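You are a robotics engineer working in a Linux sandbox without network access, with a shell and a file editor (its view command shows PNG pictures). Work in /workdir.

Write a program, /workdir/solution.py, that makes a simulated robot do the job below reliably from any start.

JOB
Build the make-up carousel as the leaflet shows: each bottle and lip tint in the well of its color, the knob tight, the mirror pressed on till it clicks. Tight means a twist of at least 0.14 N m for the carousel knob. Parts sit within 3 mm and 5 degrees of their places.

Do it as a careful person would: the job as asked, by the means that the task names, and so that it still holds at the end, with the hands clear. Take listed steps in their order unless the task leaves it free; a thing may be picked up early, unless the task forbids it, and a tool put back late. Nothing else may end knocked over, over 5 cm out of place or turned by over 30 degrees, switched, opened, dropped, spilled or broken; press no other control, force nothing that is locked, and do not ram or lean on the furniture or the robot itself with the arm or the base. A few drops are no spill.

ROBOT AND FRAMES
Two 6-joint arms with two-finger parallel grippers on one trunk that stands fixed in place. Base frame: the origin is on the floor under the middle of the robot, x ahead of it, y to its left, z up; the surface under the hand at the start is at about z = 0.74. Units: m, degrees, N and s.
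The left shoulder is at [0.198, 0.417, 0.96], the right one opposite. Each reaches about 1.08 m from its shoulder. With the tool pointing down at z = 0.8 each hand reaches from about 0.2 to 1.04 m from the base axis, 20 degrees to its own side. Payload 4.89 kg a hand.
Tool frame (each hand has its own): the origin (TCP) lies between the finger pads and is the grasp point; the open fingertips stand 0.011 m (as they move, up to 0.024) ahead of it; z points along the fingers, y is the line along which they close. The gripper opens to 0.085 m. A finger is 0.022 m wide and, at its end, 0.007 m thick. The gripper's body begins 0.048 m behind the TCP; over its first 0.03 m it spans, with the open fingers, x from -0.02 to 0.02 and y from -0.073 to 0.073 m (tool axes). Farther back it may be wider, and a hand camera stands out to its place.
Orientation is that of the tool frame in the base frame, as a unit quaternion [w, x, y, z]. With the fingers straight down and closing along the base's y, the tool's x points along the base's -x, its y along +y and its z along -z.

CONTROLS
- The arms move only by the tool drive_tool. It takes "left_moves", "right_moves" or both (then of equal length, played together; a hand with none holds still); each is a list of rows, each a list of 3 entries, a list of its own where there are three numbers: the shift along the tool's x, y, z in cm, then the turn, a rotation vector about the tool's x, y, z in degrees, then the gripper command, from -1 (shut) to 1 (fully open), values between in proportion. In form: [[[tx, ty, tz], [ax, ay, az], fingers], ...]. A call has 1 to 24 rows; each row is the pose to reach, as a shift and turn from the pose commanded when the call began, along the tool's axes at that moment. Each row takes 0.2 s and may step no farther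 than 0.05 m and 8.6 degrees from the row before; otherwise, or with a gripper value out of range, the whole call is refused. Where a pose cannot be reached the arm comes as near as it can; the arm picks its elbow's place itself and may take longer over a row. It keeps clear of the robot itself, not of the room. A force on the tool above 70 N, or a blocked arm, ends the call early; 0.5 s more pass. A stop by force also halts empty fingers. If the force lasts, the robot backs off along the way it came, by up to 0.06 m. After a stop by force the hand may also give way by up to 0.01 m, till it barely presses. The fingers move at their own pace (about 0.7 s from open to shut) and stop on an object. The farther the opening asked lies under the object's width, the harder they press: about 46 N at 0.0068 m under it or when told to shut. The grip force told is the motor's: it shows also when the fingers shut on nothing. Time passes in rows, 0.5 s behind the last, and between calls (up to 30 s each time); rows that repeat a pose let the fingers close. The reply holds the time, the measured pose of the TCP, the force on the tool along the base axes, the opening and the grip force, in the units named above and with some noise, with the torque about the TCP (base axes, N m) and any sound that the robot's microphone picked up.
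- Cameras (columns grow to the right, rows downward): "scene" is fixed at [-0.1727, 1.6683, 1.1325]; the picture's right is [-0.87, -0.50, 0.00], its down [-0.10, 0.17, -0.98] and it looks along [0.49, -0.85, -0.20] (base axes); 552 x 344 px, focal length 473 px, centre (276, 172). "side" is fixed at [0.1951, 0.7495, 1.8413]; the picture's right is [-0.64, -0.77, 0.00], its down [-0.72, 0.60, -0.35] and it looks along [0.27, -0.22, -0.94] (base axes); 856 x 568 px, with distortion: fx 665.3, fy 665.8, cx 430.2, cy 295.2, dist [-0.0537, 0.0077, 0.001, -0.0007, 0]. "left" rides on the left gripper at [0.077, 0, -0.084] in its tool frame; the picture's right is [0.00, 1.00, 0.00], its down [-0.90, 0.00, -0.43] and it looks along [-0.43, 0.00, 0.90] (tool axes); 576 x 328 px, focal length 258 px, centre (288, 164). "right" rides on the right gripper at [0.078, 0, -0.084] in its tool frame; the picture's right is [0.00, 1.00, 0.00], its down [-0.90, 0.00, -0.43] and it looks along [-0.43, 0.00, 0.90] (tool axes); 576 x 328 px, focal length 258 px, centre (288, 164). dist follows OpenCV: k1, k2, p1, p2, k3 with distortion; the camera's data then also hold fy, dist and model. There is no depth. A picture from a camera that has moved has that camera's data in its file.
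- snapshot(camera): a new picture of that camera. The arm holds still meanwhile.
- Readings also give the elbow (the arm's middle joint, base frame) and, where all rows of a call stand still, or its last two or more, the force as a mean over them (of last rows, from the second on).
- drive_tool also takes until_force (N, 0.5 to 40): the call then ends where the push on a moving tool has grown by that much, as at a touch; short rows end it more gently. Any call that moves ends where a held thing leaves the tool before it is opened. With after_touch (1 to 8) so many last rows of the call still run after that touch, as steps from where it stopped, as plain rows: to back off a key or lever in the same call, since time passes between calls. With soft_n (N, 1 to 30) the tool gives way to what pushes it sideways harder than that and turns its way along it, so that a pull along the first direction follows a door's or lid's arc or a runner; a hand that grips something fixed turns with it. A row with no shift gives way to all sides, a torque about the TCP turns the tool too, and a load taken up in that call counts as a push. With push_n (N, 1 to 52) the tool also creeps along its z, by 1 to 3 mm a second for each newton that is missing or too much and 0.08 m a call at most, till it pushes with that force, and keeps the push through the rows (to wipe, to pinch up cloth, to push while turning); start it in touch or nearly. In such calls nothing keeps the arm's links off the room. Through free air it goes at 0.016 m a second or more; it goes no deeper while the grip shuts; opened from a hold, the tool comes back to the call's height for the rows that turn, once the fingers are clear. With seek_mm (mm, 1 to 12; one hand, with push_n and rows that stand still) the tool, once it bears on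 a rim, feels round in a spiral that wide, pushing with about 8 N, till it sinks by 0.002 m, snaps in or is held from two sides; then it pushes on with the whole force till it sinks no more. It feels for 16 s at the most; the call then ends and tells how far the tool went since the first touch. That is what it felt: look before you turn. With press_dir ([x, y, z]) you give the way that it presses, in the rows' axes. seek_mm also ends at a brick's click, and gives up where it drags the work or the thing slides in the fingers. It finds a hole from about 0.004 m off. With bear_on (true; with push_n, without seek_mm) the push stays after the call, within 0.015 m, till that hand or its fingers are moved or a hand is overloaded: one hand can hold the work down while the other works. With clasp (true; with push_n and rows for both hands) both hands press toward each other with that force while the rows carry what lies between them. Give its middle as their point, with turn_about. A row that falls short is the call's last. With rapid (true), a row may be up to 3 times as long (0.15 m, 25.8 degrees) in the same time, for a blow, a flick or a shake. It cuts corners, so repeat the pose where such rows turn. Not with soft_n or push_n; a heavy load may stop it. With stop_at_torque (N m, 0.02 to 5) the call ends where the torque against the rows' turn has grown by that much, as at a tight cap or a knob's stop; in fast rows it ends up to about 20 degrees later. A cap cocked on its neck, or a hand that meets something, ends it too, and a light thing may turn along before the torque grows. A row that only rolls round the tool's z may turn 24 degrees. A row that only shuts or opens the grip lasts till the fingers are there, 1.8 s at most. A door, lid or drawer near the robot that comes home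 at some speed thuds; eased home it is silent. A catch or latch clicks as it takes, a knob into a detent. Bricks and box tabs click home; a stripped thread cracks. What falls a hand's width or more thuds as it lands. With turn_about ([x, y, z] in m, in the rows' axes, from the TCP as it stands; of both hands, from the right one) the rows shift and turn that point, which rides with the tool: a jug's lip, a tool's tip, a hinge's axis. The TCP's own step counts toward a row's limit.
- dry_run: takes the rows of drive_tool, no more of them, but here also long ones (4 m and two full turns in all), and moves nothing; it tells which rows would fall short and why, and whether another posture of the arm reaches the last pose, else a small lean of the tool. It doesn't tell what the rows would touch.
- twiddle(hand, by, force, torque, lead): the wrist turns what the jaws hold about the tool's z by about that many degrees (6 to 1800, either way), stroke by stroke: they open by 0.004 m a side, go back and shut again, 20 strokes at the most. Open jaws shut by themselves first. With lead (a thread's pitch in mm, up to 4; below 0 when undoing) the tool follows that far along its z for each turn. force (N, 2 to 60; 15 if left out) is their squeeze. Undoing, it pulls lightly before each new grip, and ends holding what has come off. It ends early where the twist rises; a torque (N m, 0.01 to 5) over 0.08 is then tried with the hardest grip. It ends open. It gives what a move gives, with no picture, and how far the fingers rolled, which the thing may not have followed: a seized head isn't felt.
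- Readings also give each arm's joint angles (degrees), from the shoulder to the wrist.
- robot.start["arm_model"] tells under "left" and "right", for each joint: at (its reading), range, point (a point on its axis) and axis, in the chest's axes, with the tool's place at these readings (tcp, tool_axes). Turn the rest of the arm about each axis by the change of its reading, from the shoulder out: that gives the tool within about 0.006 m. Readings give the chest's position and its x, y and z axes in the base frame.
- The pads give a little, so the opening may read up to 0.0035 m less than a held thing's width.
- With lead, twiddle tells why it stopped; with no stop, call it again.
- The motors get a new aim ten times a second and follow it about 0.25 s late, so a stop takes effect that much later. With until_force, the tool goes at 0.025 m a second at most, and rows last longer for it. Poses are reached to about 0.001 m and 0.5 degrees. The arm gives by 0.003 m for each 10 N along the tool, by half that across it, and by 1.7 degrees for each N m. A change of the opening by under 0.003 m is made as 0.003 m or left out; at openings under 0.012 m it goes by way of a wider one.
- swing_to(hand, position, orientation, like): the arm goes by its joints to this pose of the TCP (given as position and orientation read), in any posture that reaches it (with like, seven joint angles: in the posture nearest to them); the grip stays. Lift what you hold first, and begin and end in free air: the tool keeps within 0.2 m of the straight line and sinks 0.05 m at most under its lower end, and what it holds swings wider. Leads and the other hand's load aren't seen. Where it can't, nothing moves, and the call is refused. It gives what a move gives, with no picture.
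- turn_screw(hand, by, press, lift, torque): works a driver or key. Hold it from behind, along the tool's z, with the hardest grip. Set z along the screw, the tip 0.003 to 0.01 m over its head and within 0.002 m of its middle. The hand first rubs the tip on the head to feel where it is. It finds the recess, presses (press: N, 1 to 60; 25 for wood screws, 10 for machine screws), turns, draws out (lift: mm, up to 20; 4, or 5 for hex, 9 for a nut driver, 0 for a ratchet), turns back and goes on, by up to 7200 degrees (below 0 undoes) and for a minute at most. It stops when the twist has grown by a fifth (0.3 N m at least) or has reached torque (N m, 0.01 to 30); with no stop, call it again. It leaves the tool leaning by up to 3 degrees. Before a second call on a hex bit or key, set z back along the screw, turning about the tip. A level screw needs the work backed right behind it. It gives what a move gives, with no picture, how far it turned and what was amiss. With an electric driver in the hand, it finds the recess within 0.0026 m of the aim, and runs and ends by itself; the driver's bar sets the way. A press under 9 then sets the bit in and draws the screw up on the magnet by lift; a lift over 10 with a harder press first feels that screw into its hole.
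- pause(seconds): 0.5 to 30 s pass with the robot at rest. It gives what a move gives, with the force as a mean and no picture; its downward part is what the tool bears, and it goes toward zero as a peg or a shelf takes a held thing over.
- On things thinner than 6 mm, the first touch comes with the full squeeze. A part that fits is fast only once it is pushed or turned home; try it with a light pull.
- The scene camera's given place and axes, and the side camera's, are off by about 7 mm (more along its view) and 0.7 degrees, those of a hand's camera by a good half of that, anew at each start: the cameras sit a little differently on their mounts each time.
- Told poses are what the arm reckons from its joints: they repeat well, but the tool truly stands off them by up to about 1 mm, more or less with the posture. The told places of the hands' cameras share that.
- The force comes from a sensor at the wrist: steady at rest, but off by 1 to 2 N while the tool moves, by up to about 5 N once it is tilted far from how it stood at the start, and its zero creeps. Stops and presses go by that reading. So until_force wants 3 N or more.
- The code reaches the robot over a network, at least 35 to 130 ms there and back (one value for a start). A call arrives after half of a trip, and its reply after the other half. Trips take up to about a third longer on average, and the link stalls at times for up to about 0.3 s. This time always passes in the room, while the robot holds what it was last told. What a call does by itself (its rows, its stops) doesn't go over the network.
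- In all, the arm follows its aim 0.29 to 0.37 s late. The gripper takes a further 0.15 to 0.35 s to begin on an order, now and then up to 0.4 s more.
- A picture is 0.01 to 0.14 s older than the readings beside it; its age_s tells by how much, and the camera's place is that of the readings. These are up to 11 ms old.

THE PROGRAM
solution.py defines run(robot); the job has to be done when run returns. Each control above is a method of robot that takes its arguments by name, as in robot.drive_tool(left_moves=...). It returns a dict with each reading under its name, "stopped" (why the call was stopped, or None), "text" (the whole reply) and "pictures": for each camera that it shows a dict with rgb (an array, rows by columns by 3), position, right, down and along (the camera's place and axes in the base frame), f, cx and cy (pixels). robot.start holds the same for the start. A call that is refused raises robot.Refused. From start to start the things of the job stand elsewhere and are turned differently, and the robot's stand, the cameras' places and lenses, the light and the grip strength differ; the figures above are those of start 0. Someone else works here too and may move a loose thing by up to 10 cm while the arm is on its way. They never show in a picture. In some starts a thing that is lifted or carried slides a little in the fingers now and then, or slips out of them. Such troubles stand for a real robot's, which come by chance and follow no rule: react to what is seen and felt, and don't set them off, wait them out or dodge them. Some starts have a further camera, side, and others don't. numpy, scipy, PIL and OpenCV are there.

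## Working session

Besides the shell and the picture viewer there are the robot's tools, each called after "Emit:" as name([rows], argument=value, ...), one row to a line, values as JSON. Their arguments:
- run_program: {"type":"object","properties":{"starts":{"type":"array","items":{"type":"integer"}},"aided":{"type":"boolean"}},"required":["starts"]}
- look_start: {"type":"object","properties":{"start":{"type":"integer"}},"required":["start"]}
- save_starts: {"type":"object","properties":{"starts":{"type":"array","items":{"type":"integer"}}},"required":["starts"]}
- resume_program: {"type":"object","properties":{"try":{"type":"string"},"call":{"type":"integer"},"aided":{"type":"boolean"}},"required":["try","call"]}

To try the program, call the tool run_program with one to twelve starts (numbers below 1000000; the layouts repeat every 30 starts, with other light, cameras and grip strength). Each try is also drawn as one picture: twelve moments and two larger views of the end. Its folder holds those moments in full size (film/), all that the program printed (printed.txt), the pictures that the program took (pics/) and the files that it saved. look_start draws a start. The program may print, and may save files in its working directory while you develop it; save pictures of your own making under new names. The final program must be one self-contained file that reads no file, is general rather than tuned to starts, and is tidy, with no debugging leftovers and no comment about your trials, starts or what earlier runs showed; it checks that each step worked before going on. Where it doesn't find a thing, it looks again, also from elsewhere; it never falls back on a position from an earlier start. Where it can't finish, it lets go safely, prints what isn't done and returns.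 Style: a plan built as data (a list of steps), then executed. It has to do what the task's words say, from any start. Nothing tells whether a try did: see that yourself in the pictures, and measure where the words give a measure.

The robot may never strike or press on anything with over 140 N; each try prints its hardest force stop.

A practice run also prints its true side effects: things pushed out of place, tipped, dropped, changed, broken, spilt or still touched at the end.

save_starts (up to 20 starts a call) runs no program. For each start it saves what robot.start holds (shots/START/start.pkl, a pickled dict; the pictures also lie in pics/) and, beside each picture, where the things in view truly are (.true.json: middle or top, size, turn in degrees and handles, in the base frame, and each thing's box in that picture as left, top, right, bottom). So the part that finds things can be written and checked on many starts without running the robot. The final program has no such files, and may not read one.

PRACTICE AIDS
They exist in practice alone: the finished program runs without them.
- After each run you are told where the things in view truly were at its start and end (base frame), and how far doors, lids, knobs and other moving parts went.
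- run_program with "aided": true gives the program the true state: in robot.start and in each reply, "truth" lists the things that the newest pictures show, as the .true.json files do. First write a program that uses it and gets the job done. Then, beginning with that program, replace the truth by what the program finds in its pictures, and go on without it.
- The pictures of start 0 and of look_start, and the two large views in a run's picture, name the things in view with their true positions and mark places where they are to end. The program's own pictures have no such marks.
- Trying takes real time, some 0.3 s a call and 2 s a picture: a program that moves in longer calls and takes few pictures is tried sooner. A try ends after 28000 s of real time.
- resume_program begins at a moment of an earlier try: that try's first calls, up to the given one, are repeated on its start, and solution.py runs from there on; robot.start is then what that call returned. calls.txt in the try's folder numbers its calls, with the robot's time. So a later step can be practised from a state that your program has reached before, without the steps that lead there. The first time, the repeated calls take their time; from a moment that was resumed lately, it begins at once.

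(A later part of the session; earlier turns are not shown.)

```bash
cd /workdir; cat src/k_work.py src/l_plan.py
```

```text
# ---------------------------------------------------------------------------
# Taking parts and putting them in their places
# ---------------------------------------------------------------------------

TOUCH, LIGHT_TOUCH, HELD_PUSH, FINGERTIP_PUSH = 5.0, 3.5, 32.0, 52.0
STRADDLE = 16 * MM
CREEP = 1 * MM
LOOK_HEIGHT = 0.03
TOLERANCE = 3 * MM
ATTEMPTS = 10
UNMOVED = ("foot", *STANDS)
STROKES, TIGHT = 20, 0.21
WELL_PLAY = 1.0
DIPS = [np.zeros(3)] * 2 + [toward(137.5 * k) * 0.45 * k ** 0.5 * MM for k in range(1, 14)]


@dataclass(frozen=True)
class Step:
    """A part and its seat, in millimetres and degrees in the frame of its host.

    entry: the height at which its underside first meets the host; bite: how far it then goes in freely.
    yaw: its turn, if that matters; like: the part that it is to be turned like.
    finish: what is done once it is in. spare: how far above its seat it is let go.
    """
    kind: str
    host: str
    height: float
    entry: float
    at: tuple = (0.0, 0.0)
    yaw: float = None
    like: str = None
    finish: str = "sink"
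    bite: float = 5.0
    spare: float = 0.0

    def seat(self, scene):
        host = scene.one(self.host).pose
        axes = scene.one(self.like).pose.R if self.like else host.R @ turn(z=self.yaw or 0.0)
        return Pose(host @ (np.append(self.at, self.height) * MM), axes)

    @property
    def depth(self):
        return (self.entry - self.height) * MM

    def landings(self, scene):
        seat, rise = self.seat(scene).raised(self.spare * MM), self.depth - self.spare * MM + LOOK_HEIGHT
        yaws = range(0, 180, 45) if self.like and self.finish == "press" else [0]
        return [Landing(seat @ Pose(R=turn(z=yaw)), rise, 60.0 * (yaw > 0), 40.0 * bool(self.like)) for yaw in yaws]

    def suits(self, grasp):
        """A part to be screwed on has to be held on the tool's axis."""
        return self.finish != "screw" or (grasp.tool.axis[2] < -0.999 and np.hypot(*grasp.tool.p[:2]) < 0.1 * MM)


class Fitting:
    """The last stretch of a held part's way, from just over its host to its seat."""

    def __init__(self, step, transfer, lookout):
        self.step, self.transfer, self.lookout, self.scene = step, transfer, lookout, lookout.scene
        self.hand, self.thing = transfer.hand, transfer.hand.load
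        self.spin = step.seat(self.scene).inverse @ transfer.goal.raised(-step.spare * MM)
        self.deck = self.scene.top_deck()
        self.marks = [self.scene.one("large tier")] if step.finish == "align" else []
        self.marks += [self.deck] + ([self.scene.one("knob")] if step.host == "knob" else [])
        self.views, self.clicks = [], self.hand.clicks

    @property
    def seat(self):
        return self.step.seat(self.scene) @ self.spin

    def tool_at(self, height):
        """Where the tool is when the part is that high over its seat."""
        return self.seat.raised(height) @ self.hand.grip.inverse

    @property
    def height(self):
        return self.hand.pose.p[2] - self.tool_at(0.0).p[2]

    @property
    def hover(self):
        return self.tool_at(self.step.depth + LOOK_HEIGHT)

    def arrive(self):
        lowest = self.tool_at(self.step.spare * MM if self.hand.load else 0.0)
        if not self.hand.travel(self.hover, then=[lowest]):
            self.hand.shunned.append(lowest)
            raise Setback(f"no way to the {self.step.host}")

    def withdraw(self):
        hand = self.hand
        hand.drive(straight(hand.pose, hand.pose.raised(max(0.0, self.hover.p[2] - hand.pose.p[2])), 0.02))

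    def look(self, **options):
        """Brings the load and the carousel up to date, and tells whether the carousel seems to be gone."""
        lookout = self.lookout
        self.views.append(self.hand.look())
        lookout.follow_load(self.hand, self.views[-1], **options)
        scores = [lookout.follow_host(mark, self.views, self.thing)
                  for mark in self.marks if lookout.showing(self.views, mark, 0.25)]
        return max(scores, default=SEEN) < SEEN

    def line_up(self):
        hand = self.hand
        if self.step.host in ("foot", "knob") or not self.lookout.showing([hand.sight(hand.pose)], self.deck, 0.25):
            self.views += hand.look_from_both_sides(self.deck)
            hand.move(self.hover)
        if self.look() and self.lookout.doubt_carousel():
            raise Setback("the carousel is no longer where it was")
        if hand.pose.gap(self.hover)[0] > 8 * MM:
            self.arrive()
            self.look()
        if hand.lower(self.tool_at(self.step.depth + 4 * MM), TOUCH) > SEATED:
            self.gauge()
        self.look()

    def gauge(self):
        """Feels how low the part hangs in the fingers by setting it on the rim beside its opening."""
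        hand, depth = self.hand, self.step.depth
        aside = toward(heading_of(hand.pose.R) + 90) * 4.5 * MM
        self.withdraw()
        hand.move(self.hover.moved(aside))
        if hand.lower(self.tool_at(depth - 6 * MM).moved(aside), LIGHT_TOUCH, 2 * CREEP) > SEATED:
            print("gauge", mm(depth - self.height))
            hand.grip = hand.pose.inverse @ self.thing.pose.raised(depth - self.height)
        hand.move(hand.pose.raised(depth + 6 * MM - self.height))

    def find_way_in(self):
        """Dips the part into its opening, a little to one side and another where it catches."""
        hand, depth, bite = self.hand, self.step.depth, self.step.bite * MM
        for count, offset in enumerate(DIPS):
            hand.move(self.tool_at(depth + 2.5 * MM).moved(offset))
            if hand.lower(self.tool_at(depth - bite).moved(offset), LIGHT_TOUCH, CREEP) < bite / 2:
                return
            print("caught", mm(self.height - depth))
            if abs(self.height - depth) > 2.5 * MM or count % 5 == 2:
                self.gauge()
            else:
                hand.move(hand.pose.raised(5 * MM))
            self.views = []
            self.look(trust=1.0)
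        raise Setback(f"the {self.step.kind} does not go in")

    def sink(self):
        """Lowers the part to its seat, and presses it there if it stops short."""
        hand, spare = self.hand, self.step.spare * MM
        goal = hand.pose.raised(spare - self.height)
        if self.height > spare + 8 * MM:
            hand.lower(goal.raised(4 * MM), TOUCH)
        hand.lower(goal.raised(0.0 if spare else -5 * MM), LIGHT_TOUCH, CREEP)
        print(self.step.kind, "touch", mm(self.height))
        if self.height > spare + SEATED:
            hand.press_down(goal, HELD_PUSH)
            print(self.step.kind, "pressed", mm(self.height))
        return True

    def align(self):
        """Lowers the part into its well, and then by it turns the small tier like the large one."""
        hand, tier = self.hand, self.scene.one(self.step.host)
        self.sink()
        error = turn_of(self.scene.one("large tier").pose.R @ tier.pose.R.T)[2]
        print("align", round(error, 1))
        if abs(error) > 2.5:
            start, reach = hand.pose, np.clip(error + WELL_PLAY * np.sign(error), -15, 15)
            hand.drive([start.turned(turn(z=angle), tier.pose.p) for angle in np.linspace(0, reach, 10)[1:]], until_force=4.0)
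            turned = turn_of(hand.pose.R @ start.R.T)[2]
            self.scene.relocate(tier, tier.pose @ Pose(R=turn(z=turned - np.clip(turned, -WELL_PLAY, WELL_PLAY))))
        return True

    def push(self):
        """Starts a tight part on the post and sends it home with the fingertips."""
        self.sink()
        self.let_go()
        return self.push_home()

    def press(self):
        """Presses the part onto its pin, and tells whether it has clicked."""
        self.hand.lower(self.tool_at(-3 * MM), LIGHT_TOUCH, CREEP)
        print("press touch", mm(self.height))
        if self.hand.press_down(self.tool_at(-2 * MM), HELD_PUSH) < 2 * MM and self.hand.clicks == self.clicks:
            raise Setback(f"the {self.step.kind} has missed its pin")
        return self.hand.clicks > self.clicks

    def push_home(self):
        """Pushes on the part's top with the fingertips, which straddle the post if it is on that."""
        hand, opening = self.hand, STRADDLE if self.step.host == "foot" else 0.0
        for _ in range(4):
            tool = Planner(hand, self.thing).push(self.seat, opening, self.step.depth + LOOK_HEIGHT)
            if tool is None:
                break
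            hand.grip = tool.inverse @ self.seat
            hand.jaws(opening)
            if not hand.travel(self.hover, then=[tool]):
                hand.shunned.append(tool)
                continue
            hand.lower(tool.raised(-3 * MM), TOUCH)
            print("push touch", mm(self.height))
            hand.press_down(tool.raised(-3 * MM), FINGERTIP_PUSH)
            print("pushed", mm(self.height))
            self.thing.pose = hand.pose @ hand.grip
            self.withdraw()
            return self.step.finish != "press" or hand.clicks > self.clicks
        return False

    def screw(self):
        """Runs the knob down its thread stroke by stroke and tightens it."""
        hand = self.hand
        hand.lower(self.tool_at(SEATED), 3.0, CREEP)
        hand.load, self.thing.pose = None, self.seat
        for _ in range(STROKES):
            if hand.roll_left < 60:
                self.regrip()
            pace = ROW_ROLL if self.height > 2 * MM else 15.0
            print("stroke", mm(self.height), hand.roll_left, hand.twist)
            if hand.roll(hand.roll_left, pace, push_n=3, stop_at_torque=0.08)["stopped"] and self.tighten():
                return True
        return False

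    def regrip(self):
        """Takes a new hold with the wrist rolled back, and tells the twist felt with open fingers."""
        hand = self.hand
        held, back = hand.pose, hand.roll_left - 2 * ROLL_LIMIT
        hand.jaws(self.transfer.release)
        hand.roll(back, ROW_ROLL)
        hand.drive([held @ Pose(R=turn(z=back))] * 2)
        idle = hand.twist
        hand.grasp(self.thing, self.transfer.grasp.width)
        return idle

    def tighten(self):
        """Turns on in small steps while the twist grows, bearing down so that the foot stays; tells if it is tight."""
        hand, idle = self.hand, self.regrip()
        for count in range(16):
            hand.roll(3.0, 3.0, push_n=15)
            twist = hand.twist - idle
            print("twist", hand.twist, idle)
            if twist > TIGHT or twist < 0.01 * (count - 2):
                break
        hand.drive([hand.pose] * 4, push_n=1)
        return twist > TIGHT

    def take_again(self):
        """Takes a new hold of the part where it has stayed."""
        hand = self.hand
        hand.grip = self.transfer.grasp.tool.inverse
        self.arrive()
        hand.lower(self.tool_at(self.thing.pose.p[2] - self.seat.p[2]), TOUCH)
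        hand.grasp(self.thing, self.transfer.grasp.width)
        hand.load = self.thing

    def let_go(self):
        self.hand.load = None
        self.hand.jaws(self.transfer.release)
        self.withdraw()

    def carry_out(self, *actions):
        """Does these and then the step's finish, lets go, and tells whether the finish was felt to work."""
        done = False
        try:
            for action in actions:
                action()
            done = getattr(self, self.step.finish)()
        except Setback:
            if self.hand.load and not self.hand.is_empty:
                self.withdraw()
                raise
        self.let_go()
        return done

    def complete(self):
        """Puts the part in and makes sure by pictures that it sits; one that has stayed high is sent home again."""
        thing, lookout = self.thing, self.lookout
        self.arrive()
        done = self.carry_out(self.line_up, self.find_way_in)
        for tries_left in (2, 1, 0):
            drop = np.clip(thing.pose.p[2] - self.seat.p[2], 0.0, self.step.depth)
            thing.host, thing.pose = self.scene.one(self.step.host), self.seat.raised(drop)
            seen = lookout.find_on_seat(self.hand, thing, drop)
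            print("seated", thing.kind, round(seen.score, 2), mm(seen.pose.p - self.seat.p), mm(drop), done)
            height, thing.pose = seen.pose.p[2] - self.seat.p[2], self.seat
            if seen.score < SEEN or flat_distance(seen.pose.p, self.seat.p) > TOLERANCE:
                return lookout.find_off_seat(thing, seen, done and drop < self.step.spare * MM + TOLERANCE)
            if thing.kind in LARGE_PARTS:
                thing.pose = Pose(self.seat.p, turn_onto(seen.pose.axis, UP) @ seen.pose.R)
            is_down = done and height < (SEATED if tries_left else TOLERANCE)
            if is_down and (seen.pose.tilt < 2.5 or not tries_left):
                return None
            if tries_left:
                thing.pose = thing.pose.raised(height)
                done = self.carry_out(self.take_again) if is_down or self.step.finish == "screw" else self.push_home()
        raise Failure(f"the {thing.kind} does not go home")


class Builder:
    def __init__(self, robot):
        self.robot, self.scene = robot, Scene()
        self.hands = left, right = [Hand(robot, side, self.scene) for side in ("left", "right")]
        left.partner, right.partner = right, left
        self.lookout = Lookout(self.scene, self.hands)
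        self.transfer = None

    def direct(self, step, thing, without=()):
        """The best transfer straight to the seat, sparing the second hand where the first does well."""
        options = []
        for hand in self.hands:
            if not options or options[0].cost > 25:
                options += filter(None, [Planner(hand, thing, without).transfer(step.landings(self.scene), step.suits)])
        return min(options, key=lambda option: option.cost + 15 * (not option.hand.camera.calibrated), default=None)

    def detours(self, thing):
        """Transfers to free spots on the tray."""
        for hand in self.hands:
            planner = Planner(hand, thing)
            yield from itertools.islice(filter(None, map(planner.transfer, planner.rests())), 4)

    def ways_on(self, step, thing):
        """Moves that may help where a thing cannot go straight to its seat, the surest first."""
        detours, seat = [], step.seat(self.scene)
        for transfer in self.detours(thing):
            detours.append((thing, transfer))
            if self.direct(step, Thing(thing.kind, self.scene.at_rest(transfer.goal)), [thing]):
                yield detours[-1]
        neighbours = sorted((other for other in self.scene.loose() if other is not thing and other.kind not in UNMOVED),
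                            key=lambda other: min(flat_distance(other.middle, thing.middle),
                                                  flat_distance(other.middle, seat.p) - 0.07))[:3]
        for count, other in enumerate(neighbours):
            if self.direct(step, thing, neighbours[:count + 1]):
                yield from ((other, transfer) for transfer in self.detours(other))
        yield from detours
        yield from ((other, transfer) for other in neighbours for transfer in self.detours(other))

    def attempt(self, step):
        """Moves one part, and tells whether that has brought the step's part to its seat."""
        scene, lookout = self.scene, self.lookout
        lookout.find(step.kind)
        thing = min(scene.loose(step.kind),
                    key=lambda each: (flat_distance(each.middle, scene.one("foot").pose.p) > SHAPES["large tier"].radius,
                                      each.pose.tilt > 2, flat_distance(each.middle, self.hands[0].arm.base)))
        if thing.pose.tilt > 2 or thing.score < DOUBTFUL or thing.kind in ("bearing", "knob"):
            lookout.inspect(thing)
        transfer = self.direct(step, thing)
        if transfer:
            self.take(thing, transfer)
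            Fitting(step, transfer, lookout).complete()
            return True
        for thing, transfer in self.ways_on(step, thing):
            self.take(thing, transfer)
            if not self.set_down(transfer.goal):
                raise Setback(f"no way to set the {thing.kind} down")
            return False
        raise Failure(f"there is no way to take the {thing.kind}")

    def take(self, thing, transfer):
        hand, grasp, lookout = transfer.hand, transfer.grasp, self.lookout
        lookout.calibrate(hand)
        self.transfer, thing.pose, hand.asked = transfer, transfer.source, transfer.opening
        tool = thing.pose @ grasp.tool
        if not hand.travel(tool.raised(HOVER), then=[tool]):
            hand.shunned.append(tool)
            raise Setback(f"no way to the {thing.kind}")
        views = [hand.look(), *hand.look_from_both_sides(thing)]
        lookout.confirm(thing, views)
        for other in lookout.audit(views, thing):
            raise Setback(f"the {other.kind} is no longer where it was")
        tool = thing.pose @ grasp.tool
        hand.move(tool.raised(HOVER))
        if hand.lower(tool.raised(2 * MM), TOUCH + 2) > 2 * MM:
            hand.shunned.append(tool)
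            lookout.lose(thing)
            raise Setback(f"something is in the way of the {thing.kind}")
        views.append(hand.look())
        lookout.confirm(thing, views)
        transfer.source = thing.pose
        is_flat = (thing.pose @ thing.shape.cloud)[:, 2].max() < self.scene.ground(thing.middle) + 6 * MM
        hand.move((thing.pose @ grasp.tool).raised(-MM * is_flat))
        off = (thing.pose @ grasp.tool).inverse @ hand.pose.p
        try:
            hand.grasp(thing, grasp.width)
        except Setback:
            lookout.lose(thing)
            raise
        hand.load, hand.grip = thing, Pose(-off * [1, 0, 1]) @ grasp.tool.inverse
        hand.move(hand.pose.raised(0.025), step=0.01)
        lookout.follow_load(hand, hand.look())

    def let_go(self, rise):
        hand = self.transfer.hand
        hand.load = None
        hand.jaws(max(hand.asked, self.transfer.release))
        hand.drive(straight(hand.pose, hand.pose.raised(rise), 0.02))

    def set_down(self, pose):
        """Leaves the load in that pose on what bears it there, if there is a way."""
        hand = self.transfer.hand
        thing, tool = hand.load, pose @ hand.grip.inverse
        if not hand.travel(tool.raised(0.04), then=[tool]):
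            hand.shunned.append(tool)
            return False
        hand.lower(tool.raised(4 * MM), TOUCH)
        hand.lower(tool.raised(-5 * MM), 3.0, CREEP)
        self.let_go(HOVER)
        thing.pose = self.scene.at_rest(pose)
        return True

    def put_back(self):
        """Lays the load where it was taken from, or else in the same way on a free spot of the tray."""
        hand, source = self.transfer.hand, self.transfer.source
        thing, planner = hand.load, Planner(hand, hand.load)
        spots = itertools.product(self.scene.free_spots(thing, hand.arm.base, 6), range(0, 360, 45))
        for pose in [source] + [self.scene.on_ground(thing.shape, Pose(spot, turn(z=yaw) @ source.R))
                                for spot, yaw in spots]:
            tool = pose @ hand.grip.inverse
            if (hand.can_take(tool)
                    and planner.room_cost(tool, self.transfer.grasp.width, self.transfer.opening, HOVER) < np.inf):
                self.transfer.release = self.transfer.opening
                if self.set_down(pose):
                    return self.lookout.lose(thing)
        raise Failure(f"there is no room to put the {thing.kind} down")

    def recover(self):
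        """Gets the working hand empty and clear after a setback."""
        if self.transfer:
            hand = self.transfer.hand
            for _ in range(3):
                with contextlib.suppress(Setback):
                    if hand.load and not hand.is_empty:
                        self.put_back()
            if hand.load and not hand.is_empty:
                raise Failure(f"the {hand.load.kind} cannot be put down")
            if hand.load:
                self.lookout.lose(hand.load)
            self.let_go(0.03)
            self.transfer = None

    def clear_hands(self):
        with contextlib.suppress(Setback, Failure):
            self.recover()
            for hand in self.hands:
                hand.park()

    def perform(self, step):
        for hand in self.hands:
            hand.shunned.clear()
        for _ in range(ATTEMPTS):
            try:
                done = self.attempt(step)
                self.transfer = None
                if done:
                    return
            except Setback as setback:
                print(f"Trying again: {setback}.")
                self.recover()
        raise Failure(f"the {step.kind} could not be put in its place")


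# ---------------------------------------------------------------------------
# The job, in the leaflet's order
# ---------------------------------------------------------------------------

POST_TOP = 160.5

PLAN = [
    Step("bearing", "foot", 20.0, POST_TOP, finish="push", spare=117.0),
    Step("large tier", "foot", 29.3, POST_TOP),
    *[Step("divider", "large tier", PLATE, 16.5, toward(yaw)[:2] * SLOT_RADIUS, yaw) for yaw in (0, 90, 180, 270)],
    *[Step(f"{colour} bottle", "large tier", PLATE, 16.0, WELLS[colour]) for colour in BOTTLES],
    Step("spacer", "foot", 62.5, POST_TOP),
    Step("small tier", "foot", 109.0, POST_TOP, like="large tier"),
    Step("washer", "foot", 147.2, POST_TOP, spare=5.8),
    Step("knob", "foot", 150.7, POST_TOP, finish="screw", bite=3.4),
    *[Step(f"{colour} tint", "small tier", PLATE, 16.0, WELLS[colour], finish="align") for colour in TINTS],
    Step("mirror", "knob", 20.1, 29.3, like="small tier", finish="press", bite=4.5),
]


def run(robot):
    builder, to_do = Builder(robot), list(PLAN)
    try:
        builder.lookout.survey()
        while to_do:
            builder.perform(to_do[0])
            to_do.pop(0)
    except (Setback, Failure) as trouble:
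        print(f"Stopping: {trouble}. Not done: {', '.join(step.kind for step in to_do)}.")
    builder.clear_hands()
```

```bash
cd /workdir; cat exp/dev.py; cat exp/lib.py; cat lg build.sh; cat exp/ov.py; cat exp/chk.py; cat exp/plan.py
```

```text
# ======================= dev harness (not part of the solution) =======================
import pickle, json, os, time, traceback, glob, sys
DEV = json.load(open('/workdir/dev.json'))
WALL = {}; LOGF = None; T0 = time.time()
def say(*a):
    builtins.print(*a, file=LOGF, flush=True)
import builtins
print = lambda *a: say('  >', *a)
def mm(v, n=1): return np.round(np.asarray(v, float) * 1000, n).tolist()
class Spy:
    def __init__(s, robot, n=0):
        s.r, s.n, s.start, s.Refused, s.truth, s.t = robot, n, robot.start, robot.Refused, None, 0
    def __getattr__(s, name):
        f = getattr(s.r, name)
        def g(**k):
            s.n += 1
            t0 = time.time(); rep = f(**k); WALL[name] = WALL.get(name, 0) + time.time() - t0
            s.t = rep.get('time_s', s.t)
            if rep.get('truth'): s.truth = rep['truth']
            opts = {a: b for a, b in k.items() if 'moves' not in a and a != 'press_dir'}
            side = 'right' if 'right_moves' in k or k.get('hand') == 'right' else 'left'
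            if name not in ('snapshot', 'dry_run') and (opts or rep.get('stopped') or abs(rep[side + '_contact_force'][2]) > 9 or 'sound' in rep['text']):
                txt = [l for l in rep['text'].split('\n') if not l.startswith(('left_', 'right_', 'chest', 'time_s', 'truth')) and 'joints allow' not in l]
                say('    #%d %s %s z=%.1f F=%s w=%.1f | %s' % (s.n, name[:5], opts, rep[side + '_position'][2] * 1e3, rep[side + '_contact_force'], rep[side + '_width'] * 1e3, ' '.join(txt).replace('the force on the tool changed by as much as was asked; the commanded pose now lies on the row\'s line, as far along as the tool got', 'TOUCH').replace(' (left hand)', '')[:DEV.get('text', 160)]))
            return rep
        return g
def plain(P): return None if P is None else (P.p, P.R)
def state_of(b):
    T = b.scene.things; ix = lambda t: T.index(t) if t in T else None
    return dict(things=[(t.kind, plain(t.pose), t.score, ix(t.host)) for t in T], tray=(plain(b.scene.tray), b.scene.tray_half), leaflet=b.scene.leaflet.data,
                hands=[((plain(h.camera.given), plain(h.camera.error)), h.camera.tray_colour, h.camera.calibrated, h.asked, ix(h.load), plain(h.grip), plain(h.pose), h.opening) for h in b.hands], seen=b.lookout.last_seen)
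def restore(b, S):
    sc = b.scene; sc.things = [Thing(k, Pose(*p), s) for k, p, s, h in S['things']]
    for t, (k, p, s, h) in zip(sc.things, S['things']): t.host = None if h is None else sc.things[h]
    sc.set_tray(Pose(*S['tray'][0]), S['tray'][1]); sc.leaflet = KDTree(S['leaflet']); b.lookout.last_seen = S['seen']
    for h, (m, c, cal, asked, load, grip, pose, w) in zip(b.hands, S['hands']):
        h.camera.given, h.camera.error, h.camera.tray_colour, h.camera.calibrated, h.asked = Pose(*m[0]), Pose(*m[1]), c, cal, asked
        h.load, h.grip = None if load is None else sc.things[load], grip and Pose(*grip)
def traced(cls, name, after):
    f = getattr(cls, name)
    def g(self, *a, **k):
        fin = after(self, *a, **k)
        try: r = f(self, *a, **k)
        except Setback as e: say('  !', name, e); raise
        fin(r); return r
    setattr(cls, name, g)
def delta(frame, a, b): return '%s %s' % (mm(frame.R.T @ (b.p - a.p), 2), np.round(frame.R.T @ turn_of(b.R @ a.R.T), 1).tolist())
def t_accept(self, thing, seen):
    say('  seen', thing.kind, '%.2f' % seen.score, delta(B.cur.pose, thing.pose, seen.pose), 't%.0f' % seen.pose.tilt); return lambda r: 0
def t_host(self, host, views, *a, **k):
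    p = host.pose; return lambda r: say('  host', host.kind, np.round(r, 2), delta(B.cur.pose, p, host.pose))
def t_load(self, hand, *a, **k):
    g = hand.grip; return lambda r: say('  load p%d' % B.shots, np.round(r, 2), delta(Pose(), g, hand.grip), 'w%.1f' % (hand.opening * 1e3), true_error(hand.load))
NAMES = {'carousel foot': 'foot', 'turntable bearing': 'bearing', 'large carousel tier': 'large tier', 'carousel divider': 'divider', 'carousel spacer': 'spacer', 'small carousel tier': 'small tier'}
def kind_of(n): return NAMES.get(n) or n.split()[0] + (' bottle' if 'lacquer' in n else ' tint' if 'tint' in n else '')
def true_error(thing):
    T = B.robot.truth; T = T['things'] if isinstance(T, dict) else T or []
    T = [t for t in T if kind_of(t['name']) == thing.kind]
    if not T: return ''
    t = min(T, key=lambda t: np.linalg.norm(t['centre'] - thing.middle))
    return 'TRUE %s t%.0f/%.0f' % (mm(t['centre'] - thing.middle, 0), t['tilt'], thing.pose.tilt)
def t_take(self, thing, tr):
    g = tr.grasp; B.cur = tr.hand
    say('  take #%d' % B.robot.n, thing.kind, tr.hand.side, 'c%.0f lean %.0f world %.0f/%.0f tip %s gap %.0f' % (tr.cost, -np.degrees(np.arctan2(g.tool.R[2, 0], -g.tool.R[2, 2])), 180 - (tr.source @ g.tool).tilt, 180 - (tr.goal @ g.tool).tilt, mm(g.tool @ (UP * tip_reach(g.width)), 0), (tr.opening - g.width) * 500)); return lambda r: 0
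def t_look(self):
    def fin(v):
        B.cur = self; B.shots += 1
        pickle.dump(dict(state_of(B), side=self.side, call=B.robot.n, truth=B.robot.truth), open('st/%03d.pkl' % B.shots, 'wb')); say('  pic', B.shots) if DEV.get('pics') else 0
    return fin
def checkpoint(b, i):
    b.hands[0].read(b.robot.pause(seconds=0.5))
    pickle.dump(dict(state_of(b), call=b.robot.n), open('cp%02d.pkl' % i, 'wb'))
    say('CP %d call %d t=%.0f cpu=%.0f pic=%d' % (i, b.robot.n, b.robot.t, time.process_time(), b.shots), PLAN[i].kind if i < len(PLAN) else '')
def t_perform(self, step):
    i = [k for k, s in enumerate(PLAN) if s is step][0]
    if i > DEV.get('until', 99): raise KeyboardInterrupt
    if i != DEV.get('step'): checkpoint(self, i)
    return lambda r: 0
_run, _init = run, Builder.__init__
def b_init(self, robot):
    global B
    if DEV.get('resume'): robot.start = dict(robot.start, pictures=pickle.load(open('/workdir/runs/%s/start.pkl' % DEV['resume'], 'rb')))
    pickle.dump(robot.start['pictures'], open('start.pkl', 'wb'))
    _init(self, robot); B = self; self.cur, self.shots = self.hands[0], 0
    if DEV.get('resume'):
        S = pickle.load(open('/workdir/runs/%s/cp%02d.pkl' % (DEV['resume'], DEV['step']), 'rb')); restore(self, S); robot.n = S['call']
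        self.lookout.survey = lambda: None
    perform, done = self.perform, PLAN[:DEV.get('step', 0)] + [PLAN[i] for i in DEV.get('skip', [])]
    self.perform = lambda step: None if any(step is s for s in done) else perform(step)
Builder.__init__ = b_init
for c, n, f in ((Lookout, 'accept', t_accept), (Lookout, 'follow_host', t_host), (Lookout, 'follow_load', t_load), (Builder, 'take', t_take), (Hand, 'look', t_look), (Builder, 'perform', t_perform)):
    traced(c, n, f)
_arrive, _seat = Fitting.arrive, Step.seat
DROPS = {}
def d_arrive(self):
    i = [k for k, s in enumerate(PLAN) if s is self.step][0]; hand = self.hand
    if i in DROPS and hand.load:
        share = DROPS.pop(i); hand.partner.park(); path = hand.route(self.hover)
        if path:
            k = min(len(path) - 1, int(share * len(path))); hand.drive(path[:k - 3]) if k > 3 else 0
            rows = path[max(0, k - 3):k + 4]; rows += rows[-1:] * 2
            kw = hand.rows(rows); j = min(k, 3)
            for r in list(kw.values())[0][j:]: r[2] = float(min(1, 2 * (hand.opening + 0.012) / FULL_OPENING - 1))
            hand.read(hand.robot.drive_tool(**kw)); say('  DROP', hand.load.kind, '%d/%d' % (k, len(path)), mm(hand.load.middle, 0))
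            load, hand.load = hand.load, None; hand.jaws(0.0); hand.load, hand.has_lost_hold = load, True
            raise Setback('forced drop of ' + load.kind)
    _arrive(self)
Fitting.arrive = d_arrive
def d_seat(self, scene):
    P = _seat(self, scene)
    return P @ Pose(R=turn(z=DEV.get('twist', 0))) if self.kind == 'small tier' else P
Step.seat = d_seat
def run(robot):
    rng = np.random.default_rng(int(abs(sum(robot.start['right_position']) * 1e4)) + int(np.sum(robot.start['pictures']['left']['rgb'][::50, ::50])))
    for group in DEV.get('drops', []): DROPS[int(rng.choice(group))] = rng.uniform(0.1, 0.9)
    global LOGF
    LOGF = open('log.txt', 'w'); os.makedirs('st', exist_ok=True)
    try: _run(Spy(robot))
    except KeyboardInterrupt: pass
    except Exception: say(traceback.format_exc()[-400:] if not isinstance(sys.exception(), Setback) else ''); builtins.print('EXC', traceback.format_exc()[-60:])
    builtins.print(open('log.txt').read().count('CP '), 'CPs', [l.strip()[2:] for l in open('log.txt') if 'Trying' in l or 'Stopping' in l][-4:])
    import resource; say('MB', resource.getrusage(0).ru_maxrss >> 10)
    say('END t=%.0f cpu=%.0f wall=%.0f' % (B.robot.t, time.process_time(), time.time() - T0), {k: round(v) for k, v in WALL.items()})
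import pickle,sys,glob,json,time
for f in sorted(glob.glob('/workdir/src/*.py')): exec(compile(open(f).read(),f,'exec'))
from show import sheet
class FakeRobot:
    class Refused(Exception): pass
    def __init__(s,n): s.start=pickle.load(open(f'/workdir/shots/{n%30}/start.pkl','rb'))
def truth(s): return json.load(open(f'/workdir/shots/{s%30}/pics/000_scene.true.json'))['things']
def runlog(s): return pickle.load(open(sorted(glob.glob(f'/workdir/runs/0*_start{s}/log.pkl'))[-1],'rb'))
def views_of(log,mounts=None):
    mounts=mounts or {'left':Pose(),'right':Pose()}; V=[]
    for l in log:
        v=View(l['pic'],Camera(mounts[l['cam']]),Pose(l['p'],l['R']),l['w']); v.tag=l['tag']; v.cam=l['cam']; v.raw=l['pic']['rgb']; V.append(v)
    return V
def pic_log(run):
    out=[]
    for f in sorted(glob.glob(run+'/pics/*.png')):
        n,cam=f.split('/')[-1][:-4].split('_')
        if n=='000' or cam not in('left','right'): continue
        pic=json.load(open(f[:-4]+'.json')); pic['rgb']=cv2.imread(f)[:,:,::-1].copy()
        ax=Rotation.from_matrix(np.array([pic['right'],pic['down'],pic['along']]).T).as_matrix()
        tool=Pose(pic['position'],ax)@CAMERA_ON_TOOL.inverse
        out.append(dict(cam=cam,pic=pic,p=tool.p,R=tool.R,w=0.085,tag=''))
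    return out
def survey_log(s):
    run=sorted(glob.glob(f'/workdir/runs/00[78]_start{s}'))[-1]; L=pic_log(run)
    k=0
    for l in L:
        if l['pic']['position'][2]>1.22: l['tag']='wide'
        else: l['tag']='survey' if k<8 else 'calib'; k+=1
    return L
STARTS=[0,2,4,5,6,7,8,9,10,12,13,15,16,17,25]
def scene_of(V):
    sc=Scene(); sc.set_tray(*find_tray([v for v in V if v.cam=='left'],sc.level)[:2]); sc.set_leaflet(*find_leaflet(sc,[v for v in V if v.cam=='left'])); return sc
def ortho(V,frame,half,pitch,z=0.0):
    g=level_grid(frame.raised(z),half,pitch); acc=np.zeros(g.shape); W=np.zeros(g.shape[:2])
    for v in V:
        px=v.project(g); w=v.contains(px)*(sample(v.uncovered(),px)>0.99)*unit(v.camera.p-g)[...,2]**60+1e-30
        b=w>W; acc[b]=sample(v.raw.astype(np.float32),px)[b]; W[b]=w[b]
    return acc[::-1,:,::-1].astype(np.uint8).copy()
NAMES={'carousel foot':'foot','turntable bearing':'bearing','large carousel tier':'large tier','carousel divider':'divider','carousel spacer':'spacer','small carousel tier':'small tier'}
def kind_of(n): return NAMES.get(n) or n.split()[0]+(' bottle' if 'lacquer' in n else ' tint')
def true_things(T,upright=True):
    out=[]
    for t in T:
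        k=kind_of(t['name'])
        if upright and t['tilt']>2: continue
        out.append(Thing(k,Pose([*t['centre'][:2],t['foot_top_z'][0]],turn(z=t['yaw']))))
    return out
def overlay(v,things,S=2,colour=(0,255,0)):
    im=cv2.resize(v.raw[:,:,::-1],None,fx=S,fy=S,interpolation=cv2.INTER_CUBIC)
    for t in things:
        e=outline(v,t,[o.placed for o in things if o is not t])
        for p in (e.pixels+0.5)*S-0.5: cv2.circle(im,(int(p[0]*16),int(p[1]*16)),12,colour,-1,cv2.LINE_AA,4)
    return im
def calibrated(s):
    p,R,T=pickle.load(open('/workdir/pics/cal.pkl','rb'))[s]
    V=views_of(survey_log(s),{'left':Pose(p,R),'right':Pose()})
    return V,[Thing(k,Pose(a,b)) for k,a,b in T]
def detected(s):
    p,R,T=pickle.load(open(f'/workdir/pics/det{s}.pkl','rb'))
    V=views_of(survey_log(s),{'left':Pose(p,R),'right':Pose()})
    return V,[Thing(k,Pose(a,b),c) for k,a,b,c in T]
def crop(v,t,others=(),S=None,size=150,draw=True,pad=1.3):
    c=v.project(t.middle); half=pad*v.focal*t.shape.extent/(v.camera.inverse@t.middle)[2]; S=size/2/half
    M=np.array([[S,0,(half-c[0])*S],[0,S,(half-c[1])*S]])
    im=cv2.warpAffine((255*(v.raw[:,:,::-1]/255.)**0.8).astype(np.uint8),M,(size,size),flags=cv2.INTER_CUBIC)
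    if draw:
        e=outline(v,t,[o.placed for o in others if o is not t])
        for p in e.pixels@M[:,:2].T+M[:,2]: cv2.circle(im,(int(p[0]*16),int(p[1]*16)),12,(0,255,0),-1,cv2.LINE_AA,4)
    return im
def crops(V,t,T=(),n=4,**k):
    ok=[v for v in V if v.contains(v.project(t.middle),12) and (v.camera.inverse@t.middle)[2]>0 and outline(v,t).share>0.6]
    ok=sorted(ok,key=lambda v:np.linalg.norm(v.camera.p-t.middle))[:n]
    ims=[crop(v,t,T,**k) for v in ok]; sz=k.get('size',150)
    return ims+[np.zeros((sz,sz,3),np.uint8)]*(n-len(ims))
def mm(v,n=1): return np.round(np.asarray(v,float)*1000,n).tolist()
def builder_at(run,name):
    """A Builder without a robot, in a saved state."""
    run=sorted(glob.glob('/workdir/runs/'+run+'*'))[0]; S=pickle.load(open(f'{run}/{name}.pkl','rb'))
    b=Builder(FakeRobot(int(run.split('start')[-1]))); sc=b.scene
    sc.things=[Thing(k,Pose(*p),s) for k,p,s,h in S['things']]
    for t,x in zip(sc.things,S['things']): t.host=None if x[3] is None else sc.things[x[3]]
    sc.set_tray(Pose(*S['tray'][0]),S['tray'][1]); sc.leaflet=KDTree(S['leaflet'])
    for h,(m,c,cal,asked,load,grip,pose,w) in zip(b.hands,S['hands']):
        h.camera.given,h.camera.error,h.camera.tray_colour,h.camera.calibrated,h.asked=Pose(*m[0]),Pose(*m[1]),c,cal,asked
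        h.load,h.grip,h.pose,h.opening=None if load is None else sc.things[load],grip and Pose(*grip),Pose(*pose),w
    return b
#!/bin/sh
# usage: lg [run prefix] -> compact log
cat $(ls -d /workdir/runs/${1}* | tail -1)/log.txt | sed "s/np.float64(\([0-9.]\{4\}\)[0-9]*)/\1/; s/{'until_force': /uf/; s/} z/ z/; s/, /,/g; s/stopped in row/r/; s/-0\.0,/0,/g; s/-0\.0\]/0]/g; s/\b0\.0\b/0/g; s/^ *//; s/ drive / /" | grep -v pause | cut -c1-${2:-220}
#!/bin/sh
# usage: build.sh [extra files appended]
cd /workdir && cat src/*.py "$@" > solution.py && python3 -m py_compile solution.py
# usage: ov.py run "[pic numbers]" cols scale [crop x0,y0,x1,y1] [nodraw]
from lib import *
def load_state(run,n):
    S=pickle.load(open(f'/workdir/runs/{run}/st/{n:03d}.pkl','rb'))
    T=[Thing(k,Pose(*p),s) for k,p,s,h in S['things']]
    for t,x in zip(T,S['things']): t.host=None if x[3] is None else T[x[3]]
    m,c,cal,asked,load,grip,pose,w=S['hands'][S['side']=='right']
    fs=[f for f in sorted(glob.glob(f'/workdir/runs/{run}/pics/*.png'),key=lambda f:int(f.split('/')[-1].split('_')[0])) if f.endswith(('left.png','right.png')) and '/000_' not in f]
    f=fs[n-1+len(fs)-len(glob.glob(f'/workdir/runs/{run}/st/*.pkl'))]
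    pic=json.load(open(f[:-4]+'.json')); pic['rgb']=cv2.imread(f)[:,:,::-1].copy()
    cam=Camera(pic,Pose(*pose)); cam.given,cam.error,cam.tray_colour=Pose(*m[0]),Pose(*m[1]),c
    v=View(pic['rgb'],cam,Pose(*pose),w,None if load is None else T[load],grip and Pose(*grip)); v.raw=pic['rgb']
    return v,T,S
if __name__=='__main__':
    run=glob.glob('/workdir/runs/'+sys.argv[1]+'*')[0].split('/')[-1]; sc=float(sys.argv[4]); ims=[]
    for n in eval(sys.argv[2]):
        v,T,S=load_state(run,n); v.raw=(255*(v.raw/255.)**0.8).astype(np.uint8)
        im=overlay(v,[] if len(sys.argv)>6 else T,sc)
        if len(sys.argv)>5 and sys.argv[5]!='-':
            x0,y0,x1,y1=(np.array(eval(sys.argv[5]))*sc).astype(int); im=im[y0:y1,x0:x1].copy()
        cv2.putText(im,str(n),(3,14),0,0.5,(0,255,255),1); ims.append(im)
    sheet(ims,int(sys.argv[3]),'/workdir/pics/a.png')
# usage: chk.py RUNPREFIX -> worst offsets of the seated parts by the last truth
from lib import *
for run in sorted(glob.glob('/workdir/runs/%s*'%sys.argv[1])):
    fs=sorted(glob.glob(run+'/st/*.pkl')); T={}
    if not fs: continue
    seen={}
    for f in fs[-12:]:
        TT=pickle.load(open(f,'rb'))['truth']; TT=TT['things'] if isinstance(TT,dict) else TT or []
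        now=collections.defaultdict(list)
        for t in TT: now[kind_of(t['name'])].append(t)
            if len(v)>=len(seen.get(k,[])): seen[k]=v
    if 'large tier' not in seen: print(run[-11:],'no truth'); continue
    P={k:Pose([*seen[k][0]['centre'][:2],0],turn(z=seen[k][0]['yaw'])) for k in ('foot','large tier','small tier') if k in seen}
    out=[]
    for k,v in seen.items():
        for t in v:
            S=[s for s in PLAN if s.kind==k and s.host in P]
            if not S: continue
            d=min(flat_distance(P[s.host]@(np.append(s.at,0)*MM),t['centre']) for s in S)*1e3
            if d>1.6 or t['tilt']>1.5: out.append('%s %.1f/%d'%(k.replace('divider','div'),d,t['tilt']))
    print(run[-11:],'yaw',wrap(seen['small tier'][0]['yaw']-seen['large tier'][0]['yaw']) if 'small tier' in seen else '',out[:9])
# planner timing on saved states: plan.py run cp step [topple kinds]
from lib import *
def show(tr):
    g=tr.grasp
    return '%s c%.0f/%.0f world %.0f/%.0f tip %s gaps %.0f/%.0f goal t%.0f'%(tr.hand.side,tr.cost,g.cost,np.degrees(np.arccos(np.clip(-(tr.source@g.tool).axis[2],-1,1))),np.degrees(np.arccos(np.clip(-(tr.goal@g.tool).axis[2],-1,1))),mm(g.tool@(UP*tip_reach(g.width)),0),(tr.opening-g.width)*500,(tr.release-g.width)*500,tr.goal.tilt)
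def simulate(b,step,log):
    for k in range(5):
        t0=time.time(); th=min(b.scene.loose(step.kind),key=lambda e:(e.pose.tilt<2 if k else 0,flat_distance(e.pose.p,b.hands[0].arm.base)))
        if getattr(b,'first',None) and b.first.kind==step.kind and b.first.host is None: th=b.first
        tr=b.direct(step,th)
        if tr:
            log.append((tr.cost,time.time()-t0,'%s t%.0f: %s %.1fs'%(th.kind,th.pose.tilt,show(tr),time.time()-t0))); th.pose=tr.goal.raised(-step.spare*MM); th.host=b.scene.one(step.host); return True
        for o,tr in b.ways_on(step,th):
            log.append((999,time.time()-t0,'STAGE %s t%.0f: %s %.1fs'%(o.kind,o.pose.tilt,show(tr),time.time()-t0))); o.pose=b.scene.at_rest(tr.goal); break
        else:
            log.append((999,time.time()-t0,'NONE %s t%.0f %.1fs'%(th.kind,th.pose.tilt,time.time()-t0))); break
    th.pose=step.seat(b.scene); th.host=b.scene.one(step.host); return False
if __name__=='__main__':
    for run in sys.argv[1].split(','):
        b=builder_at(run,'cp00'); log=[]; t0=time.time()
        for step in PLAN:
            if b.scene.loose(step.kind): simulate(b,step,log)
        print(run,'%.0fs'%(time.time()-t0)); print('\n'.join(' '+l for c,t,l in log if c>=float(sys.argv[2]) or t>8))
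```

```bash
cd /workdir; ./lg 033_start47 | tail -20; ls runs/033_start47 runs/033_start47/st; ./lg 033_start33 160 | grep -v '^#' | tail -50
```

```text
> Stopping: the tray is nowhere to be seen. Not done: bearing,large tier,divider,divider,divider,divider,red bottle,teal bottle,yellow bottle,blue bottle,spacer,small tier,washer,knob,pink tint,orange tint,purple tint,br
MB 178
END t=39 cpu=2 wall=40 {'dry_run': 2,'drive_tool': 31,'snapshot': 6}
runs/033_start47:
calls.txt
film.png
log.txt
printed.txt
solution.py
st
start.pkl

runs/033_start47/st:
001.pkl
002.pkl
003.pkl
004.pkl
005.pkl
seen red bottle 0.74 [0.13,-0.25,0.04] [0,0,0] t0
seen red bottle 0.71 [-0.06,-0.06,0.11] [0,0,0] t0
load p116 0.54 [-0.03,-0.11,0.04] [0,0,0] w16.3 TRUE [1.0,0,0] t0/0
DROP red bottle 8/11 [532.0,415.0,854.0]
> Trying again: forced drop of red bottle.
seen red bottle 0.69 [-0.08,-0.18,-0.24] [0.7,0.5,0.4] t88
take #407 red bottle left c43 lean 75 world 13/75 tip [0,-4.0,43.0] gap 6
seen red bottle 0.61 [-2.54,1.37,5.8] [-0.2,-11.4,1.3] t77
seen red bottle 0.54 [-0.01,-0.08,-0.02] [0,0.1,0] t77
load p127 0.37 [0,0.4,-0.03] [0,0,0.3] w16.0 TRUE [2.0,0,1.0] t87/77
load p128 0.51 [4.29,-0.47,-5.22] [0.5,8.0,0] w16.0 TRUE [-1.0,1.0,1.0] t10/8
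host large tier 0.46 [-0.08,0.25,0.39] [-0.8,0,-0.2]
load p129 0.45 [0.01,0.01,-0.01] [0,0,0] w16.0 TRUE [-1.0,1.0,1.0] t2/0
host large tier 0.37 [0,0,0] [0,0,0]
> red bottle touch -0.6
host large tier 0.43 [-0.16,-0.35,-0.03] [0.1,0,0]
> seated red bottle 0.64 [0.1,1.1,-0.1] 0 True
CP 7 call 434 t=667 cpu=142 pic=130 teal bottle
take #434 teal bottle left c0 lean 0 world 0/0 tip [0,0,35.0] gap 6
! take no way to the teal bottle
> Trying again: no way to the teal bottle.
take #436 teal bottle left c0 lean 0 world 0/0 tip [0,0,35.0] gap 6
! take no way to the teal bottle
> Trying again: no way to the teal bottle.
take #438 teal bottle left c0 lean 0 world 0/0 tip [0,0,35.0] gap 6
! take no way to the teal bottle
> Trying again: no way to the teal bottle.
take #440 teal bottle left c1 lean 0 world 0/0 tip [0,0,35.0] gap 6
! take no way to the teal bottle
> Trying again: no way to the teal bottle.
take #442 teal bottle left c1 lean 0 world 0/0 tip [0,0,35.0] gap 6
! take no way to the teal bottle
> Trying again: no way to the teal bottle.
take #444 teal bottle left c1 lean -0 world 0/0 tip [0,0,35.0] gap 6
! take no way to the teal bottle
> Trying again: no way to the teal bottle.
take #446 teal bottle left c1 lean 0 world 0/0 tip [0,0,35.0] gap 6
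! take no way to the teal bottle
> Trying again: no way to the teal bottle.
take #448 teal bottle left c1 lean -0 world 0/0 tip [0,0,35.0] gap 6
! take no way to the teal bottle
> Trying again: no way to the teal bottle.
take #450 teal bottle left c1 lean -0 world 0/0 tip [0,0,35.0] gap 6
! take no way to the teal bottle
> Trying again: no way to the teal bottle.
take #452 teal bottle left c2 lean -0 world 0/0 tip [0,0,35.0] gap 6
! take no way to the teal bottle
> Trying again: no way to the teal bottle.
> Stopping: the teal bottle could not be put in its place. Not done: teal bottle,yellow bottle,blue bottle,spacer,small tier,washer,knob,pink tint,orange tint,p
MB 340
```

Emit:
look_start(start=47)

```text
time_s: 0.0
left_position: [0.603, 0.3005, 1.0393]
left_orientation: [0.0, -0.002, 1.0, 0.0]
left_contact_force: [0.0, 0.0, 0.0]
left_ft_torque: [0.0, 0.0, 0.0]
left_width: 0.085
left_grip_force: 0.1
left_joint angles: [-1.5, 8.2, 0.0, 96.5, 104.7, 90.0, -1.4]
left_elbow: [0.121, 0.4149, 1.3809]
right_position: [0.5917, -0.2229, 1.0974]
right_orientation: [0.0, 0.0, 1.0, 0.0]
right_contact_force: [0.0, 0.0, 0.0]
right_ft_torque: [0.0, 0.0, 0.0]
right_width: 0.085
right_grip_force: 0.1
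right_joint angles: [6.7, 8.3, 0.0, 87.8, 96.1, 90.0, 6.7]
right_elbow: [0.1201, -0.406, 1.3808]
chest position: [0.0, 0.0001, 0.9602]
chest axes: [[1.0, 0.0, 0.0], [0.0, 1.0, 0.0], [0.0, 0.0, 1.0]]
pictures: runs/034_start47/pics/000_scene.png, runs/034_start47/pics/000_right.png, runs/034_start47/pics/000_left.png, runs/034_start47/pics/000_side.png
```

View /workdir/runs/034_start47/pics/000_left.png

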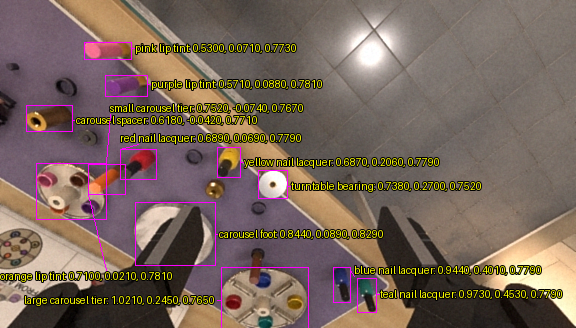

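```bash
cd /workdir; ls -la runs/034_start47/pics; tail -30 runs/033_start33/calls.txt | cut -c1-200
```

```text
total 1760
drwxr-xr-x 2 agent agent   4096 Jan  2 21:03 .
drwxr-xr-x 3 agent agent   4096 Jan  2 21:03 ..
-rw-r--r-- 1 agent agent    192 Jan  1  1970 000_left.json
-rw-r--r-- 1 agent agent 328644 Jan  1  1970 000_left.png
-rw-r--r-- 1 agent agent    194 Jan  1  1970 000_right.json
-rw-r--r-- 1 agent agent 303101 Jan  1  1970 000_right.png
-rw-r--r-- 1 agent agent    197 Jan  1  1970 000_scene.json
-rw-r--r-- 1 agent agent 340524 Jan  1  1970 000_scene.png
-rw-r--r-- 1 agent agent    275 Jan  1  1970 000_side.json
-rw-r--r-- 1 agent agent 796611 Jan  1  1970 000_side.png
425 639.9 s snapshot
426 647.4 s drive_tool
427 647.5 s snapshot
428 654.6 s drive_tool
429 657.0 s drive_tool
430 659.4 s drive_tool
431 660.8 s drive_tool
432 662.2 s drive_tool
433 662.3 s snapshot
434 666.8 s pause
435 668.8 s drive_tool
436 670.0 s drive_tool
437 672.1 s drive_tool
438 673.3 s drive_tool
439 675.5 s drive_tool
440 676.7 s drive_tool
441 678.9 s drive_tool
442 680.1 s drive_tool
443 682.1 s drive_tool
444 683.3 s drive_tool
445 685.4 s drive_tool
446 686.5 s drive_tool
447 688.7 s drive_tool
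448 689.9 s drive_tool
449 691.9 s drive_tool
450 693.1 s drive_tool
451 695.1 s drive_tool
452 696.3 s drive_tool
453 698.5 s drive_tool
454 699.7 s drive_tool
```

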